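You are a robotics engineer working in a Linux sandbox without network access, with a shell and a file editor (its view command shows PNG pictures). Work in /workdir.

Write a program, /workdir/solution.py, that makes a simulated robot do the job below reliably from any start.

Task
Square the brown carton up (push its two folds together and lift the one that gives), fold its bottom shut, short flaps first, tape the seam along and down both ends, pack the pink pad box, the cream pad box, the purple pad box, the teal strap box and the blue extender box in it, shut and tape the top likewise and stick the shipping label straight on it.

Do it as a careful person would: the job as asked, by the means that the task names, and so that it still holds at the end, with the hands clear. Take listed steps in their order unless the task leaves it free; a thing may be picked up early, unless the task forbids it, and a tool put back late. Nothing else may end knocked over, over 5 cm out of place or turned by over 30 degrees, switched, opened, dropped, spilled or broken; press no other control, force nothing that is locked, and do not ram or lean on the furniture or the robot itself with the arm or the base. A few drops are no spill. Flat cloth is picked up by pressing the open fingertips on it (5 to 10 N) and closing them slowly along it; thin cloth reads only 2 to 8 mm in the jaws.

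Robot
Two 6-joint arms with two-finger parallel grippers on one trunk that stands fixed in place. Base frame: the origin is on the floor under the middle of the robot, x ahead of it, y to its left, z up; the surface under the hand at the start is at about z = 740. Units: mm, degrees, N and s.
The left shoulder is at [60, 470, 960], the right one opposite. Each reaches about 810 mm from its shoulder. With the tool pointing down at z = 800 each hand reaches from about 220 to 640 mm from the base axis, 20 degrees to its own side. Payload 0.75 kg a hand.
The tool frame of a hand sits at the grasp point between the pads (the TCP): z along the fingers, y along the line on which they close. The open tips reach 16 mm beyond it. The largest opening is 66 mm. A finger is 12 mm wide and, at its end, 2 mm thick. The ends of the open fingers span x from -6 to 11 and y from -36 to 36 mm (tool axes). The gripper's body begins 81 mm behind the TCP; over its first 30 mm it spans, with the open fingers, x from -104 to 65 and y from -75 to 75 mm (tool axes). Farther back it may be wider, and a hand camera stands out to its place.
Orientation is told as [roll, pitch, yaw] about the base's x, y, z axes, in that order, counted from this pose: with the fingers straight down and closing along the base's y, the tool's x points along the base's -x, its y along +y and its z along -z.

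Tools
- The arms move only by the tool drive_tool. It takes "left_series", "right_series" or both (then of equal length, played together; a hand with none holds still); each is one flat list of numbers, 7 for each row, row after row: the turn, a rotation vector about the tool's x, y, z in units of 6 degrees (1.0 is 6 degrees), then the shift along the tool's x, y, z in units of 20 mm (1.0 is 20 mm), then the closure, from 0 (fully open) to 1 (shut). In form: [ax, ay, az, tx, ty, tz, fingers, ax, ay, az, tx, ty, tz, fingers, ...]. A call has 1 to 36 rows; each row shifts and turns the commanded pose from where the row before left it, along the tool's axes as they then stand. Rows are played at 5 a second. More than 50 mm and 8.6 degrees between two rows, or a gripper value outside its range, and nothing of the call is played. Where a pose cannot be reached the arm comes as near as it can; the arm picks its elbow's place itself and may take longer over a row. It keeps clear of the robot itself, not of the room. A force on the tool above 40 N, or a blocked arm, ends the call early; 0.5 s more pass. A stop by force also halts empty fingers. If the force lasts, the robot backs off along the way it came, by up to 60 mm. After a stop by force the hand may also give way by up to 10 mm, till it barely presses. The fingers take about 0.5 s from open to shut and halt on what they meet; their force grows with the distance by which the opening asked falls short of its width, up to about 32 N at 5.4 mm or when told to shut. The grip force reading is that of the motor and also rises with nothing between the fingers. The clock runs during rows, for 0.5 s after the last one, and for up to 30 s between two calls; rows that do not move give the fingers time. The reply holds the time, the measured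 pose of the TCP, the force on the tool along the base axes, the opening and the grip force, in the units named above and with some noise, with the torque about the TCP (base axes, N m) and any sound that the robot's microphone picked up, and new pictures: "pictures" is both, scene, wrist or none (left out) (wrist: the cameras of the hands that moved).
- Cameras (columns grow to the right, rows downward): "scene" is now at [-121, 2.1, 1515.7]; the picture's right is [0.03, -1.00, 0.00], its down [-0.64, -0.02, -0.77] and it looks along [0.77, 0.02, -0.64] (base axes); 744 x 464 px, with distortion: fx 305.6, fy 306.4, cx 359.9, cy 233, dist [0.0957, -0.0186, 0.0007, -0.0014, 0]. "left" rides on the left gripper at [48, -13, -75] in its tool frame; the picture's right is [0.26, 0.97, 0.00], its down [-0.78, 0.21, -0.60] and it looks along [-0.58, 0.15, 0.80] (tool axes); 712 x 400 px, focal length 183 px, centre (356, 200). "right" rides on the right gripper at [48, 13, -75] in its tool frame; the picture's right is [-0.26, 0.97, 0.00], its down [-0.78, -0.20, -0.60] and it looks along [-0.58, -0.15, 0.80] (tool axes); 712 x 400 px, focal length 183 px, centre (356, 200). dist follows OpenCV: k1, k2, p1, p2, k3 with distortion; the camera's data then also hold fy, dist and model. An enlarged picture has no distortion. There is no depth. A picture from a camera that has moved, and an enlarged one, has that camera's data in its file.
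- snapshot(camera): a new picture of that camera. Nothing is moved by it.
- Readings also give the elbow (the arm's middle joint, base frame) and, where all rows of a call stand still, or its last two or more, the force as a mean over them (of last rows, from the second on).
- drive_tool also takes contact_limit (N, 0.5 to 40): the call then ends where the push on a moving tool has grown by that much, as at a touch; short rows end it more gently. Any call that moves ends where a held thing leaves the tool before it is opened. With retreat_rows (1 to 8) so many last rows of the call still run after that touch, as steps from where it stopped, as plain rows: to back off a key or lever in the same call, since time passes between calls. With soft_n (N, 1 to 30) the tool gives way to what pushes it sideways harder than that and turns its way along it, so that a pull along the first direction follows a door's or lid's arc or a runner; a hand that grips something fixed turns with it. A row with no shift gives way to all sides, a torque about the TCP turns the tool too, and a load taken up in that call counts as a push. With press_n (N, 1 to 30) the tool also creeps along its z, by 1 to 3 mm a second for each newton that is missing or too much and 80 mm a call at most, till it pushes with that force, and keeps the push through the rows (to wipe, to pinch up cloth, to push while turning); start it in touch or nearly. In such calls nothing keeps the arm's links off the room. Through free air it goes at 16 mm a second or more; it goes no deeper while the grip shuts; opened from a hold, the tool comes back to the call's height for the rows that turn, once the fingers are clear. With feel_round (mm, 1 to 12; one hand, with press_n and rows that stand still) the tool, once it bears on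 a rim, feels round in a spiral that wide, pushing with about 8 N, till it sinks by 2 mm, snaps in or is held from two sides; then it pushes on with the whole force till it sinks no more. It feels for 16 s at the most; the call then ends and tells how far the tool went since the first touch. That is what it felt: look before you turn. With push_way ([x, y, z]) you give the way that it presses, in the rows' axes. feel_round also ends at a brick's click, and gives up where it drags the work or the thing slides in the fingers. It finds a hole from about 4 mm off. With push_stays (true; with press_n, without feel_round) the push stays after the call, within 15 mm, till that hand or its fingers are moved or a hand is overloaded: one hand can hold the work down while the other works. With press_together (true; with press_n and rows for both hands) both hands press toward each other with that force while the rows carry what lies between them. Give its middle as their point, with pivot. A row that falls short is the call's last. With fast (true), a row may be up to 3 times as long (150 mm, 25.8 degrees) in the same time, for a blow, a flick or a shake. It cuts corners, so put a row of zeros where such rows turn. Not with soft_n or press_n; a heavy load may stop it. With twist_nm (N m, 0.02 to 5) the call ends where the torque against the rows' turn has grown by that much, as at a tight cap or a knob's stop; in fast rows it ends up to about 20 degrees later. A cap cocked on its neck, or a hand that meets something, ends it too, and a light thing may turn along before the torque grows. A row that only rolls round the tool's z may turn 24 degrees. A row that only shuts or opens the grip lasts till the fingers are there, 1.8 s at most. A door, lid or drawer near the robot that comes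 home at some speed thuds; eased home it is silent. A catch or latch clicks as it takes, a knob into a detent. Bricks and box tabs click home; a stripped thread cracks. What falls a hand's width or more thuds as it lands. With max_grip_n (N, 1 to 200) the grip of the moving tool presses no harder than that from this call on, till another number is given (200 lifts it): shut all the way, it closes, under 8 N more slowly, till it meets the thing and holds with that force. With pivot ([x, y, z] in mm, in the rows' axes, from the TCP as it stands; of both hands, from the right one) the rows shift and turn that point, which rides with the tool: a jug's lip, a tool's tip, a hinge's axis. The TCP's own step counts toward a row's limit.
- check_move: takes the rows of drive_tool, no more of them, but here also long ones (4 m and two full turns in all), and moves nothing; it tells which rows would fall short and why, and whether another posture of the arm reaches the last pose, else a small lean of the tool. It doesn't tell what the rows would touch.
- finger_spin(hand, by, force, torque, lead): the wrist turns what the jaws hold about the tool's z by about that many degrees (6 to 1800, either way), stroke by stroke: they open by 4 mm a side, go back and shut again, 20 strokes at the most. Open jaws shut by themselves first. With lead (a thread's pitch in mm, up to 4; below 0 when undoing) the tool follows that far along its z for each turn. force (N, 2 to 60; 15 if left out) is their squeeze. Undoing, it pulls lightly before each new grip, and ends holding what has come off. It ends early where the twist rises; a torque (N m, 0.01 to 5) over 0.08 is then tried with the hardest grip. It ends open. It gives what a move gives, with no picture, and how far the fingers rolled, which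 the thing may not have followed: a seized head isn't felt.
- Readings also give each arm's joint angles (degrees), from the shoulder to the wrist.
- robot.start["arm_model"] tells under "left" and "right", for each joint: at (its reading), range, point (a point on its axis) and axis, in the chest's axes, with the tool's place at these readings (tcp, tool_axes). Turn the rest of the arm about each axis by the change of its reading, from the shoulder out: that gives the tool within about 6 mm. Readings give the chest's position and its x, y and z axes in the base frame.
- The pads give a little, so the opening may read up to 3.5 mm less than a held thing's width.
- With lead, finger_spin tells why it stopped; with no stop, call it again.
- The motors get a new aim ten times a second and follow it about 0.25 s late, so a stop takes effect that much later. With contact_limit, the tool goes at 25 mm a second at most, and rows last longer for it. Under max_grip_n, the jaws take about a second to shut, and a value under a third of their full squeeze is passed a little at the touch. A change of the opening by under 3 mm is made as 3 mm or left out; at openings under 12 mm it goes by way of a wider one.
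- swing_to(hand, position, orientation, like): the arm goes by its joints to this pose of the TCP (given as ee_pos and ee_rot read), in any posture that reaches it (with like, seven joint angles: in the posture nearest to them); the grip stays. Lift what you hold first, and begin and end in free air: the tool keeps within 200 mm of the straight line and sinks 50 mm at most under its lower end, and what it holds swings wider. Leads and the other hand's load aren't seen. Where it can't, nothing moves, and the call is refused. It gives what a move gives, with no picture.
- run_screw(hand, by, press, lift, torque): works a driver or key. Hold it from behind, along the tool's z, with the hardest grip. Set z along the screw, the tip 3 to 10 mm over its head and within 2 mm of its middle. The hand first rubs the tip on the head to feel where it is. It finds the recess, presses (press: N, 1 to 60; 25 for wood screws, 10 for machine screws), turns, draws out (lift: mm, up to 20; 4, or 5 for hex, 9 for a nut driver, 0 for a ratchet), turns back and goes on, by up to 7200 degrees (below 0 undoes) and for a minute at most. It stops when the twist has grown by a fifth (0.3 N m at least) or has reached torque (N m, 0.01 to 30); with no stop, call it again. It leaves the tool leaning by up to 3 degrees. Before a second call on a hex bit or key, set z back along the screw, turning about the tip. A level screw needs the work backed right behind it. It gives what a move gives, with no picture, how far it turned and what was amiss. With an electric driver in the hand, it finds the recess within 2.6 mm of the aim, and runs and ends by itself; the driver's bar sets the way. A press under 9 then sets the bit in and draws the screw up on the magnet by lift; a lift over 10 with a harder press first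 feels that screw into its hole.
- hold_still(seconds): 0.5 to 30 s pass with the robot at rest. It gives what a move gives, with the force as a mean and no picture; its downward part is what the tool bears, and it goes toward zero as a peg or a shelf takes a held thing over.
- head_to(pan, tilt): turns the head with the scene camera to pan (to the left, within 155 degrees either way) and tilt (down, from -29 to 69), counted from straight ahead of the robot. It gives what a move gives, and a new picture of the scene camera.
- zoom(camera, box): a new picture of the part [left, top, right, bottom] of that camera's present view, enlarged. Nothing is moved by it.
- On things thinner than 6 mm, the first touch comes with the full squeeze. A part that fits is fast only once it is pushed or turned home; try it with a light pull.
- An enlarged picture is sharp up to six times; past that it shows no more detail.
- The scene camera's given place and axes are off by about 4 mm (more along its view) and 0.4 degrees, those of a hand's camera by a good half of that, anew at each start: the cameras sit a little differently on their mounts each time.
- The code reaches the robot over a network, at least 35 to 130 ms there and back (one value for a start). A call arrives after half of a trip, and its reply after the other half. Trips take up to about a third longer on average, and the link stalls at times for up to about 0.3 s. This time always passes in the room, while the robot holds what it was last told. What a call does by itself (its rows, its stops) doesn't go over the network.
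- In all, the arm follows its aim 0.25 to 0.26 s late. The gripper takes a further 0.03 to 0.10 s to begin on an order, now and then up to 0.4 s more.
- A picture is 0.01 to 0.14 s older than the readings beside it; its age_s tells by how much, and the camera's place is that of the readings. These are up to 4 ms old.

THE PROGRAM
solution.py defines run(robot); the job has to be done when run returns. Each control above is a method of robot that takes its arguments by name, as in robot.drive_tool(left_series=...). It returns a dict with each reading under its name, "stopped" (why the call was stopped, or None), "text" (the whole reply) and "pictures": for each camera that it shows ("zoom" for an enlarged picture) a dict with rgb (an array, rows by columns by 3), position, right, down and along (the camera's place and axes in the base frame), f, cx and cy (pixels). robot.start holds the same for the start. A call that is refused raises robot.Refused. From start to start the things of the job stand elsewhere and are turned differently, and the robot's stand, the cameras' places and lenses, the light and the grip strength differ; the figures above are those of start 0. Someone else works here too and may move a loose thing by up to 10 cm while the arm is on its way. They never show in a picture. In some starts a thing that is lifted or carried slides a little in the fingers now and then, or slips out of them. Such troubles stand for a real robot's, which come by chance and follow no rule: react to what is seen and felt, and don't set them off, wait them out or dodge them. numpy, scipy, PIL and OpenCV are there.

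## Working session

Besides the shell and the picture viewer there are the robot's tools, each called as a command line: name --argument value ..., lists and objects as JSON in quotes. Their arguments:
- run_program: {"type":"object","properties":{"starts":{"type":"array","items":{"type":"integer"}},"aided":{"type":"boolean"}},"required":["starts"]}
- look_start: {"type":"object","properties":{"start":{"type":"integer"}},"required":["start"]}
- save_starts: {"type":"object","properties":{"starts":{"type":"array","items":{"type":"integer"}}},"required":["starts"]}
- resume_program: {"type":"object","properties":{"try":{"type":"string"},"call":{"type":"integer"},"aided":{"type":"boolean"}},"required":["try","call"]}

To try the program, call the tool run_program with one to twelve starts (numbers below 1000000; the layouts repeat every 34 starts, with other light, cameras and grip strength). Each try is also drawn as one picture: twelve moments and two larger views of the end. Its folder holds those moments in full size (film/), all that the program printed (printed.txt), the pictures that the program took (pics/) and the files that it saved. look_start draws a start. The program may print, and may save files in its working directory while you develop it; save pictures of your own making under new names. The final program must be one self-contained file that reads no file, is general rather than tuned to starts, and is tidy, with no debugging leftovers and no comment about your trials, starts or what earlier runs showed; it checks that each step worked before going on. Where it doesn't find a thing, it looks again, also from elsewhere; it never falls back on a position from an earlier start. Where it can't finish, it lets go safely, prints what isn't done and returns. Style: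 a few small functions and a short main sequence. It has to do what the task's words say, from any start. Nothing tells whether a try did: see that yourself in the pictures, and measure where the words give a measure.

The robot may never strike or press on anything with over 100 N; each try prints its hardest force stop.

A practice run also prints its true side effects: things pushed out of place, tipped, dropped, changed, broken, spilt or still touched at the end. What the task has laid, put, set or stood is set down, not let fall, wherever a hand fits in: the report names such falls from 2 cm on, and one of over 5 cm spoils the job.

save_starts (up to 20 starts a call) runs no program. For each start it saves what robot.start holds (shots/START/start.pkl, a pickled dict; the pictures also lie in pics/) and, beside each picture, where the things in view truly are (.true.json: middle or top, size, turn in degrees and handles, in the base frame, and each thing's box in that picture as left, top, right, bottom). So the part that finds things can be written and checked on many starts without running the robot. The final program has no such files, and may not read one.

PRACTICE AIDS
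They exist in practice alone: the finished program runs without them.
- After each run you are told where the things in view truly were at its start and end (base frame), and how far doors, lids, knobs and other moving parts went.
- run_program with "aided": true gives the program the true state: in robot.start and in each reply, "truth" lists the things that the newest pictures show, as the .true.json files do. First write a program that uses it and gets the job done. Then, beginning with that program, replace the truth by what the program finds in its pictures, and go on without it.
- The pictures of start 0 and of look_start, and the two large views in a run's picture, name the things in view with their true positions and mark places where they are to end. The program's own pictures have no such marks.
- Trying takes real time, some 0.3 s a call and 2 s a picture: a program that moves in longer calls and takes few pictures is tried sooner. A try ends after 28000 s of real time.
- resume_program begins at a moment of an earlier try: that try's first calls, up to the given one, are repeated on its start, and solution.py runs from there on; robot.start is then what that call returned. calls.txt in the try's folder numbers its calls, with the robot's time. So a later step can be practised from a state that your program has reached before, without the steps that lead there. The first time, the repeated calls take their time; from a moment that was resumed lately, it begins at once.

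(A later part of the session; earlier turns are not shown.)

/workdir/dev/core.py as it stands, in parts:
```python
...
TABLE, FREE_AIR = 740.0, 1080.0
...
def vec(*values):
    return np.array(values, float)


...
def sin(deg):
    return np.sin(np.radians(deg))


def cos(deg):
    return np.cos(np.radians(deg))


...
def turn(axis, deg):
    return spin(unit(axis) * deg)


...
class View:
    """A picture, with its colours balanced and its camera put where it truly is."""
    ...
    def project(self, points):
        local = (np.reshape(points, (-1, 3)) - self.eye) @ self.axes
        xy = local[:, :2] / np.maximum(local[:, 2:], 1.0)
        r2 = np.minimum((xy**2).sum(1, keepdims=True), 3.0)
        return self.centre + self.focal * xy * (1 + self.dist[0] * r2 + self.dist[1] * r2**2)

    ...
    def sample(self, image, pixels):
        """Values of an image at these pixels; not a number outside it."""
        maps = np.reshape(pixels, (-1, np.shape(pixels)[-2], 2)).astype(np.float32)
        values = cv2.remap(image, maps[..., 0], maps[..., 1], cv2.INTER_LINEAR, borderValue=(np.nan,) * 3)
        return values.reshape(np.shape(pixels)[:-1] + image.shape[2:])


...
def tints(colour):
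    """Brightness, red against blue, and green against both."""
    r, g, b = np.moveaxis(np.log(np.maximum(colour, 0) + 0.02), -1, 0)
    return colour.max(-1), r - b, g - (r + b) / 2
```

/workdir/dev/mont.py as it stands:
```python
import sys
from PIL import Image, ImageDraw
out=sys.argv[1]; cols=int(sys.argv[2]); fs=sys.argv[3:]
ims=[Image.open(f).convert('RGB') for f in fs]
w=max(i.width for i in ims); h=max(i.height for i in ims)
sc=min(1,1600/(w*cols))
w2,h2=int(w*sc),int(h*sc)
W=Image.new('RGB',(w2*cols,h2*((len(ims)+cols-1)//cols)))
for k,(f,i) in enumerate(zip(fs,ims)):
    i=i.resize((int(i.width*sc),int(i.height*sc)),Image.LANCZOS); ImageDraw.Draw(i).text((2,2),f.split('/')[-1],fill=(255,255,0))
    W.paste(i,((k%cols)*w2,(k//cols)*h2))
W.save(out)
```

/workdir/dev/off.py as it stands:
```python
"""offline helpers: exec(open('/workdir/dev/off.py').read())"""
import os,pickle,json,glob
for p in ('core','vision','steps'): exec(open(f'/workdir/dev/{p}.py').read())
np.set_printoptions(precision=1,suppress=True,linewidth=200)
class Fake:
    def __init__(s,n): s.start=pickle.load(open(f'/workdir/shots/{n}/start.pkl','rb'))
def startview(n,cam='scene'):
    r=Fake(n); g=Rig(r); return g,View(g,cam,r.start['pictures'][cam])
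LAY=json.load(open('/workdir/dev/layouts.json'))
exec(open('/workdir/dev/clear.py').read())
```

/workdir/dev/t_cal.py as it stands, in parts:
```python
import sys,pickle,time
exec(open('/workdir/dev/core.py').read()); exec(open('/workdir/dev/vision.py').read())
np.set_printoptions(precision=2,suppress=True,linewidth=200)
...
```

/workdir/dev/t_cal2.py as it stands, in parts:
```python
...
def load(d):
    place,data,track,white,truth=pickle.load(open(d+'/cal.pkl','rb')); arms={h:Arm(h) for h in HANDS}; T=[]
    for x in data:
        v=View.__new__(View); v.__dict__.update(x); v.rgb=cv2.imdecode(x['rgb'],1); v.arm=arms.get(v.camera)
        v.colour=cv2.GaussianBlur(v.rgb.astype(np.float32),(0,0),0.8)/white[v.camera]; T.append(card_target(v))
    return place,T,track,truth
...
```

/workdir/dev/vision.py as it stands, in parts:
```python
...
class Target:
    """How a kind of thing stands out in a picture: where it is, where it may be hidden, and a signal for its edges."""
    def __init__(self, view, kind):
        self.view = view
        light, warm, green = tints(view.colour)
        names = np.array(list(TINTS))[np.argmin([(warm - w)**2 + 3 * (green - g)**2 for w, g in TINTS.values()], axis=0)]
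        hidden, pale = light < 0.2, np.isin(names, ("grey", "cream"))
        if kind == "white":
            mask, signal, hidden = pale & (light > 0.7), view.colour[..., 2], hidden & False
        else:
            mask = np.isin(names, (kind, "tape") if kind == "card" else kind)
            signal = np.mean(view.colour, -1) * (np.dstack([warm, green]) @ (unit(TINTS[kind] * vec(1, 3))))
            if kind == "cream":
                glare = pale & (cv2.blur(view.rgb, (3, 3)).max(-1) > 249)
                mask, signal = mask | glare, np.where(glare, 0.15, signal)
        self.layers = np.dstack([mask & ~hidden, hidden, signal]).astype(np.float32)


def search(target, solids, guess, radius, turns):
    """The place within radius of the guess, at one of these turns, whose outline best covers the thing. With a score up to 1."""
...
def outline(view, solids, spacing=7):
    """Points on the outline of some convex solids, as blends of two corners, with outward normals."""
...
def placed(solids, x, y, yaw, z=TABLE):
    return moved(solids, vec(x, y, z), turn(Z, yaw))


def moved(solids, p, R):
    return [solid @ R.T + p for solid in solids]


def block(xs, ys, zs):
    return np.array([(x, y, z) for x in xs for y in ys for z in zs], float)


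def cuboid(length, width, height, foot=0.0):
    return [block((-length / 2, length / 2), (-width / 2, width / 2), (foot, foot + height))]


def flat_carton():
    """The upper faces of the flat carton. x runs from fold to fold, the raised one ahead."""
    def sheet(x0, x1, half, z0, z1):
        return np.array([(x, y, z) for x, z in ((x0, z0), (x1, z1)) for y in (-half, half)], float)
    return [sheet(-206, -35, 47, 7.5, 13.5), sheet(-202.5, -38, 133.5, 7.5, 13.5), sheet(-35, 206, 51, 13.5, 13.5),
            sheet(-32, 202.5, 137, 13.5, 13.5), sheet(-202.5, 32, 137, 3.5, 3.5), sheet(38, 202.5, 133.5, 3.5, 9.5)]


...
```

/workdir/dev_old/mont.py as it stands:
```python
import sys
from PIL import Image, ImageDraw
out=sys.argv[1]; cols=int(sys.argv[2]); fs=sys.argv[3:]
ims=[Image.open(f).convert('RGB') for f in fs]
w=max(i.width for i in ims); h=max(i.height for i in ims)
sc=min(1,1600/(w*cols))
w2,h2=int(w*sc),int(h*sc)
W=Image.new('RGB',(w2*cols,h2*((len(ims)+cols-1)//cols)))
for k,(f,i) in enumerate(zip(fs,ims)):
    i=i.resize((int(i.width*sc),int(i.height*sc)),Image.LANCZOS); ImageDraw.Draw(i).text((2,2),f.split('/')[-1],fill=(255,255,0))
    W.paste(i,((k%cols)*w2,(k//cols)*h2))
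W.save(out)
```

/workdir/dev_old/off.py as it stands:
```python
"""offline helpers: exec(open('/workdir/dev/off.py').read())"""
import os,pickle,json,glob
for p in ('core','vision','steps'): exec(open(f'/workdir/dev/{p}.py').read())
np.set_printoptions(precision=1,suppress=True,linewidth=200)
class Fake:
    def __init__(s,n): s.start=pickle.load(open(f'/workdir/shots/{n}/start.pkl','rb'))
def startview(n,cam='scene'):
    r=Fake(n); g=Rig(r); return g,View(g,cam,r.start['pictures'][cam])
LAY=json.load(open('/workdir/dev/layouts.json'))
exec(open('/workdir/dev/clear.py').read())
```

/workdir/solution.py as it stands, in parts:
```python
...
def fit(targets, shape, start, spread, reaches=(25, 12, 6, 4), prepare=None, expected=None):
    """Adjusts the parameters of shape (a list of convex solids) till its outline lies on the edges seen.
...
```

```bash
cd /workdir && cat > /tmp/b.py <<'EOF'
exec(open('/workdir/dev/off.py').read())
for n in range(34):
    g,v=startview(n); T={t['name'].split()[0]:t for t in json.load(open(glob.glob(f'/workdir/shots/{n}/pics/*scene*.true.json')[0]))['things']}
    c=v.sample(v.colour,v.project(block(np.arange(300,680,15),np.arange(-450,450,15),[TABLE]))[None])[0]; l,w,gr=tints(c); ok=(abs(w)<.06)&(abs(gr)<.04)&(l>.5)
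    m=c.mean(1)[ok]; t=T['cream']; cc=v.sample(v.colour,v.project(placed([block(np.arange(-40,40,5),np.arange(-18,18,3),[46])],*t['centre'][:2],t['yaw'])[0])[None])[0]
    print(n,np.round(np.percentile(m,[10,50,90,99])/np.median(m),2).tolist(),round(float(np.median(m)),2),'cream',round(float(np.percentile(cc.mean(1),70)/np.median(m)),2),round(float(np.median(tints(cc)[1])),2),int(np.percentile(cc*g.white['scene'],90)),end=' || ' if n%2==0 else '\n')
EOF
python3 /tmp/b.py
```

```text
0 [0.78, 1.0, 1.08, 1.13] 1.12 cream 1.15 0.12 195 || 1 [0.75, 1.0, 1.11, 1.15] 1.01 cream 1.25 0.11 187
2 [0.8, 1.0, 1.15, 1.23] 1.09 cream 1.23 0.09 240 || 3 [0.88, 1.0, 1.07, 1.11] 1.14 cream 1.25 0.12 222
4 [0.81, 1.0, 1.11, 1.29] 1.13 cream 1.31 0.07 241 || 5 [0.82, 1.0, 1.09, 1.13] 1.11 cream 1.26 0.09 197
6 [0.79, 1.0, 1.1, 1.14] 1.12 cream 1.16 0.1 226 || 7 [0.82, 1.0, 1.1, 1.12] 1.13 cream 1.22 0.1 226
8 [0.8, 1.0, 1.14, 1.15] 1.08 cream 1.28 0.11 234 || 9 [0.85, 1.0, 1.14, 1.2] 1.09 cream 1.23 0.07 227
10 [0.86, 1.0, 1.1, 1.14] 1.14 cream 1.18 0.11 187 || 11 [0.84, 1.0, 1.14, 1.18] 1.04 cream 1.32 0.11 196
12 [0.81, 1.0, 1.1, 1.12] 1.12 cream 1.24 0.09 244 || 13 [0.82, 1.0, 1.09, 1.2] 1.12 cream 1.15 0.04 226
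14 [0.8, 1.0, 1.1, 1.13] 1.12 cream 1.22 0.11 212 || 15 [0.85, 1.0, 1.16, 1.31] 1.07 cream 1.3 0.05 220
16 [0.84, 1.0, 1.12, 1.2] 1.17 cream 1.18 -0.02 240 || 17 [0.81, 1.0, 1.14, 1.17] 1.06 cream 1.2 0.12 221
18 [0.8, 1.0, 1.11, 1.14] 1.08 cream 1.32 0.12 209 || 19 [0.87, 1.0, 1.11, 1.17] 1.1 cream 1.17 0.0 243
20 [0.87, 1.0, 1.1, 1.23] 1.09 cream 1.26 0.07 230 || 21 [0.82, 1.0, 1.07, 1.1] 1.2 cream 1.28 0.1 244
22 [0.81, 1.0, 1.12, 1.19] 1.06 cream 1.32 0.12 211 || 23 [0.8, 1.0, 1.06, 1.11] 1.18 cream 1.23 0.1 225
24 [0.78, 1.0, 1.11, 1.16] 1.12 cream 1.2 0.12 226 || 25 [0.82, 1.0, 1.15, 1.18] 1.11 cream 1.15 0.09 237
26 [0.8, 1.0, 1.08, 1.1] 1.14 cream 1.23 0.12 218 || 27 [0.83, 1.0, 1.07, 1.12] 1.18 cream 1.23 0.09 233
28 [0.78, 1.0, 1.1, 1.14] 1.12 cream 1.21 0.09 218 || 29 [0.87, 1.0, 1.07, 1.14] 1.09 cream 1.19 0.12 213
30 [0.84, 1.0, 1.11, 1.13] 1.12 cream 1.11 0.08 210 || 31 [0.76, 1.0, 1.1, 1.14] 1.18 cream 1.22 0.03 249
32 [0.82, 1.0, 1.06, 1.09] 1.2 cream 1.19 0.11 234 || 33 [0.84, 1.0, 1.09, 1.14] 1.13 cream 1.28 0.11 219
```

```bash
cd /workdir && cat runs/018_start6/solution.py | grep -n "pkl" | cut -c1-220 | head; python3 - <<'EOF'
import pickle
d=pickle.load(open('/workdir/runs/018_start6/v27.pkl','rb')); print(type(d), [type(x) for x in d] if not isinstance(d,dict) else d.keys())
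EOF
python3 dev/mont.py view/a.png 3 runs/018_start6/pics/{029_zoom,031_right,032_zoom,035_right,036_zoom,038_right}.png
```

```text
517:    pickle.dump((d,state),open(f'ck_{name}.pkl','wb')); open(f'ck_{name}.txt','w').write(f"{g.n} {g.reply['clock']}")
547:        pickle.dump({k:x for k,x in z.__dict__.items() if k not in('arm','colour')},open(f'v{g.n}.pkl','wb'))
<class 'dict'> dict_keys(['camera', 'rgb', 'focal', 'centre', 'dist', 'given', 'read', 'joints', 'tool', 'eye', 'axes'])
```

View /workdir/view/a.png

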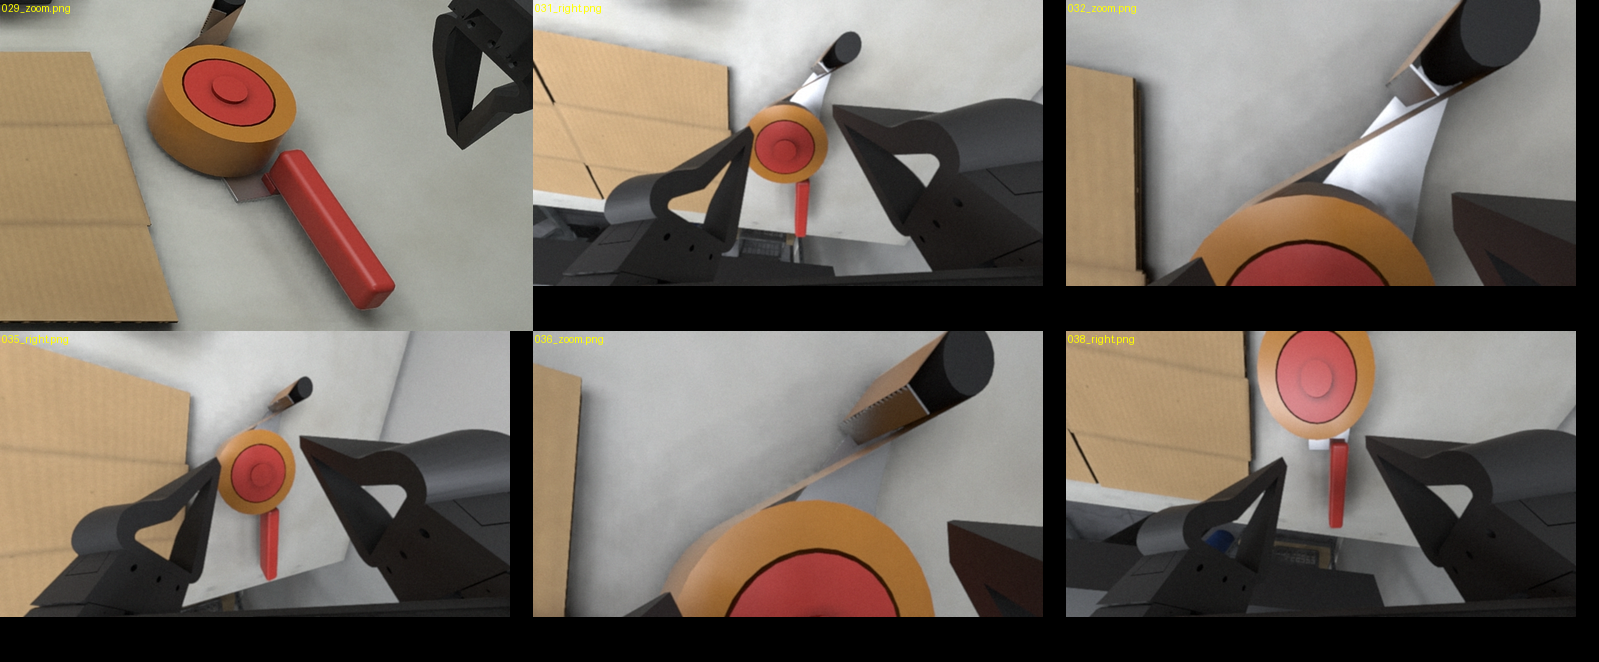

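```bash
cd /workdir && cat > /tmp/b.py <<'EOF'
exec(open('/workdir/dev/off.py').read())
TINTS['pink']=(9,9)
ck=pickle.load(open('/workdir/runs/012_start6/ck_cal.pkl','rb'))[0]
class G: arms={}; scene_errors=ck['scene_errors']; white=ck['white']
def load(name):
    d=json.load(open(f'/workdir/runs/018_start6/pics/{name}.json')); d['rgb']=cv2.imread(f'/workdir/runs/018_start6/pics/{name}.png')[:,:,::-1].copy(); return d
print({k:v for k,v in load('031_right').items() if k!='rgb'})
def conv(d):
    c=d.get('camera',d); c=c if isinstance(c,dict) else d; c=dict(c); c['rgb']=d['rgb']; return c
views=[View(G,'scene',conv(load('029_zoom')))]
for pic,n in (('031',27),('035',30),('038',33),('041',36),('045',39),('048',42)):
    z=pickle.load(open(f'/workdir/runs/018_start6/v{n}.pkl','rb')); v=View(G,'right',conv(load(pic+'_right')))
    v.axes=z['axes']@z['given'][1].T@v.given[1]; v.eye=z['eye']; views.append(v)
def gun(p):
    r,z,a0,a1,b,hw,z0,z1,c=p
    disc=np.array([(r*cos(t),r*sin(t),z) for t in range(0,360,15)])
    return [disc,np.vstack([block((a0+c,a1-c),(b-hw,b+hw),(z0+c,z1-c)),block((a0+c,a1-c),(b-hw+c,b+hw-c),(z0,z1)),block((a0,a1),(b-hw+c,b+hw-c),(z0+c,z1-c))])]
T=[Target(v,'red') for v in views]
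p0=[479,-441.7,10,35,54,-190,-57,-25.5,11,11,47,3]
p,m=fit(T,lambda v:placed(gun(v[3:]),*v[:3]),p0,[5,5,2,3,4,5,5,3,2,4,4,1],(20,12,6,4,3)); print(p,np.round(m,2))
out=[]
for v in views[:6]:
    im=v.rgb[:,:,::-1].copy(); S=placed(gun(p[3:]),*p[:3]); b,_=outline(v,S,3)
    for q in v.project(b@np.vstack(S)): cv2.circle(im,tuple(int(round(x)) for x in q),1,(0,255,0),-1)
    out.append(cv2.resize(im,(533,300)))
cv2.imwrite('/workdir/view/a.png',np.vstack([np.hstack(out[:3]),np.hstack(out[3:])]))
EOF
python3 /tmp/b.py
```

```text
{'position': [547.2, -431.2, 935.1], 'right': [0.2146, -0.9767, 0.0065], 'down': [-0.8876, -0.1921, 0.4186], 'along': [-0.4077, -0.0957, -0.9081], 'f': 182.7, 'cx': 356.0, 'cy': 200.0, 'age_s': 0.027}
[ 478.6 -441.8   10.    36.1   55.1 -189.4  -56.8  -27.4   10.1   11.5   44.5    2.6] [0.9 0.9 0.9 0.8 1.  0.1 0.1]
```

```bash
cd /workdir && python3 - <<'EOF'
s=open('/workdir/dev/vision.py').read()
s=s.replace('''            mask = np.isin(names, (kind, "tape") if kind == "card" else kind)
''','''            mask = np.isin(names, [kind, {"card": "tape", "red": "pink"}.get(kind, kind)])
''')
s=s.replace('''                glare = pale & (cv2.blur(view.rgb, (3, 3)).max(-1) > 249)
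''','''                lit = (pale & (light > 0.85)).astype(np.float32)
                glare = pale & (light * cv2.blur(lit, (240, 240)) > 1.07 * cv2.blur(light * lit, (240, 240)))
''')
s=s.replace('''def flat_carton():''','''def gun_parts():
    """The tape gun's red core and handle, from the middle of its roll, with x along the handle to the nose."""
    core = np.array([(36 * cos(a), 36 * sin(a), 26) for a in range(0, 360, 15)])
    return [core, np.vstack([block((-187, -59), (-37, -17), (-15, 13)), block((-189, -57), (-34.5, -19.5), (-17, 15))])]


def flat_carton():''')
open('/workdir/dev/vision.py','w').write(s)
EOF
cat > /tmp/a.py <<'EOF'
exec(open('/workdir/dev/off.py').read())
out=[]
for n in range(34):
    g,v=startview(n); l=LAY[n]
    t=Target(v,'card'); S=flat_carton(); p,sc=search(t,S,vec(440,-150,-90),220,range(-32,33,8)); p,sc=search(t,S,p,20,range(-4,5,2)); c,m=fit([t],lambda x:placed(S,*x),p,[10,10,8],(4,3,2))
    t=Target(v,'red'); S=moved(gun_parts(),29*Z,np.eye(3)); p,sg=search(t,S,vec(480,-450,0),250,range(-40,50,8)); p,sg=search(t,S,p,20,range(-4,5,2)); q,mg=fit([t],lambda x:placed(S,*x),p,[10,10,8],(4,3,2))
    t=Target(v,'board'); S=cuboid(350,170,8); p,sb=search(t,S,vec(440,200,0),220,range(-32,33,8)); p,sb=search(t,S,p,20,range(-4,5,2)); b,mb=fit([t],lambda x:placed(S,*x),p,[10,10,8],(4,3,2))
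    R=turn(Z,c[2]); rel=lambda p:(R.T@vec(*(p[:2]-c[:2]),0))[:2]
    off=np.array([*(np.array(l['C'])-c[:2]),0])
    out.append(dict(flat=(c+off).tolist(),gun=(q+off).tolist(),board=(b+off).tolist()))
    gap=min(-rel(pp)[0]-206 for k,t in l['T'].items() if k.endswith('box') for pp in placed(cuboid(*t['size']),*(np.array(t['centre'][:2])-off[:2]),t['yaw'])[0] if abs(rel(pp)[1])<140)
    print(n,f'flat {sc:.2f} {m[0]:.1f}',c[:2]-l['C'],round(c[2]-l['yaw']),f'gun {sg:.2f} {mg[0]:.1f}',(rel(q)-vec(206,0)).round(),round(q[2]-c[2]-90),f'board {sb:.2f} {mb[0]:.1f}',(rel(b)+vec(206+85,0)).round(),round(b[2]-c[2]-90),'box gap',round(gap))
json.dump(out,open('/workdir/dev/lay2.json','w'))
EOF
python3 /tmp/a.py
```

```text
Traceback (most recent call last):
  File "/tmp/a.py", line 4, in <module>
    g,v=startview(n); l=LAY[n]
                        ~~~^^^
KeyError: 0
```

```bash
cd /workdir && sed -i "s#^LAY=.*#LAY=json.load(open('/workdir/dev/layouts.json')); LAY=[LAY[str(i)] for i in range(34)]#" dev/off.py && python3 /tmp/a.py
```

```text
0 flat 0.90 0.9 [2.6 3.6] 0 gun 0.83 1.0 [ 41. 225.] 10 board 0.34 0.7 [-75. -66.] 10 box gap 74
1 flat 0.85 1.0 [-6.6  5.3] 0 gun 0.81 0.9 [94. 43.] 0 board 0.33 0.6 [-60.  51.] -5 box gap 72
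2 flat 0.92 1.0 [ 1.4 -6. ] 0 gun 0.87 1.0 [139.  91.] 14 board 0.33 0.6 [-76. -25.] 11 box gap 77
3 flat 0.88 1.0 [9.4 5.5] 0 gun 0.83 0.7 [120.  25.] 2 board 0.31 0.3 [-29.  46.] -18 box gap 64
4 flat 0.84 1.0 [-3.4 -1.2] 0 gun 0.84 1.0 [ 80. -50.] 12 board 0.32 0.6 [-31. 100.] -15 box gap 47
5 flat 0.93 1.0 [7.5 5.4] -1 gun 0.87 0.9 [123.  -9.] 14 board 0.34 0.7 [-17.  90.] -11 box gap 32
6 flat 0.93 1.0 [ 8.5 -6.3] -1 gun 0.86 1.0 [86. 58.] 10 board 0.36 0.7 [-103.    3.] 1 box gap 115
7 flat 0.89 1.0 [-1.8 -1.9] 0 gun 0.83 0.9 [109.   2.] -11 board 0.38 0.8 [-79. 118.] 11 box gap 72
8 flat 0.80 0.9 [-10.2   3.9] 0 gun 0.82 1.0 [ 49. 185.] 37 board 0.31 0.6 [-115.  -48.] 19 box gap 105
9 flat 0.92 1.0 [ 8.9 -1.3] 0 gun 0.86 0.9 [146. 130.] 17 board 0.33 0.6 [-52.  24.] 4 box gap 60
10 flat 0.92 1.0 [10.6 -0.9] 0 gun 0.87 1.0 [84. 60.] 10 board 0.35 0.6 [-90.  27.] 0 box gap 105
11 flat 0.85 0.9 [3.9 1. ] 0 gun 0.84 0.9 [144.   6.] 28 board 0.32 0.6 [-63.  33.] -3 box gap 73
12 flat 0.92 1.0 [6.2 0.2] -1 gun 0.85 0.9 [128.  19.] -5 board 0.37 0.7 [-62. 120.] 12 box gap 49
13 flat 0.90 1.0 [-1.  -3.8] 0 gun 0.83 1.0 [72. 55.] -3 board 0.35 0.6 [-120.  -15.] 7 box gap 124
14 flat 0.90 1.0 [-2.7  3.2] -1 gun 0.85 1.0 [ 99. -19.] 14 board 0.35 0.6 [-52. 116.] -13 box gap 66
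15 flat 0.90 1.0 [2.  0.3] -1 gun 0.82 1.0 [74. 64.] 12 board 0.33 0.7 [-108.  -40.] 4 box gap 127
16 flat 0.92 1.0 [ 0.3 -1.3] 0 gun 0.84 1.0 [168.  16.] -7 board 0.29 0.5 [-30. 106.] -14 box gap 41
17 flat 0.73 0.9 [ 3.5 -0.5] -1 gun 0.84 1.0 [ 67. -23.] -4 board 0.37 0.7 [-73.  87.] 4 box gap 82
18 flat 0.92 1.0 [6.2 8.5] -1 gun 0.82 1.0 [102. 154.] 23 board 0.29 0.6 [-82.  27.] 10 box gap 70
19 flat 0.92 1.0 [ 2.9 -1.9] 0 gun 0.87 1.0 [120.  46.] 14 board 0.30 0.6 [-73. -29.] 2 box gap 84
20 flat 0.87 0.9 [ 1.4 -3.3] 0 gun 0.83 0.9 [138. -75.] -13 board 0.35 0.7 [-49.  32.] -8 box gap 56
21 flat 0.89 1.0 [2.5 7.3] 0 gun 0.85 1.0 [ 61. -14.] 10 board 0.33 0.7 [-34.  64.] -14 box gap 47
22 flat 0.91 1.0 [2.2 5.5] 0 gun 0.83 1.0 [ 91. -59.] -8 board 0.36 0.7 [-53.  56.] -13 box gap 56
23 flat 0.79 0.9 [4.5 1.3] 0 gun 0.83 1.0 [ 38. 174.] 23 board 0.30 0.7 [-55.  -8.] 19 box gap 48
24 flat 0.90 1.0 [-2.9  3.7] 0 gun 0.83 1.0 [85. 33.] 3 board 0.30 0.6 [-105.   70.] -12 box gap 116
25 flat 0.87 1.0 [2.5 5.7] 0 gun 0.84 1.0 [ 61. -13.] 2 board 0.34 0.6 [-42.  82.] -9 box gap 47
26 flat 0.92 1.0 [4.5 4.2] -1 gun 0.84 1.0 [74. 65.] 2 board 0.34 0.6 [-129.   55.] -6 box gap 136
27 flat 0.88 1.0 [0.8 4. ] -1 gun 0.82 0.9 [127. 167.] 8 board 0.34 0.3 [ -4. -35.] -8 box gap 46
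28 flat 0.90 1.0 [-10.   -7.4] 0 gun 0.81 0.9 [81. 50.] 10 board 0.31 0.6 [-86.  33.] 0 box gap 105
29 flat 0.90 1.0 [3.8 2.5] 1 gun 0.82 0.7 [97. -8.] -4 board 0.34 0.6 [-94.  -9.] -2 box gap 103
30 flat 0.90 1.0 [ -4.3 -10. ] 1 gun 0.82 0.9 [ 77. 104.] 11 board 0.32 0.6 [-120.   14.] 7 box gap 124
31 flat 0.88 1.0 [7.4 0. ] 0 gun 0.79 0.8 [67. 25.] -9 board 0.35 0.7 [-34.  55.] -7 box gap 42
32 flat 0.91 1.0 [13.4 -0.3] 0 gun 0.85 0.8 [ 36. 199.] 33 board 0.35 0.7 [ -65. -107.] 25 box gap 68
33 flat 0.90 1.0 [6.5 3.9] 0 gun 0.83 1.0 [80. 58.] 10 board 0.31 0.7 [-40.  60.] 12 box gap 31
```

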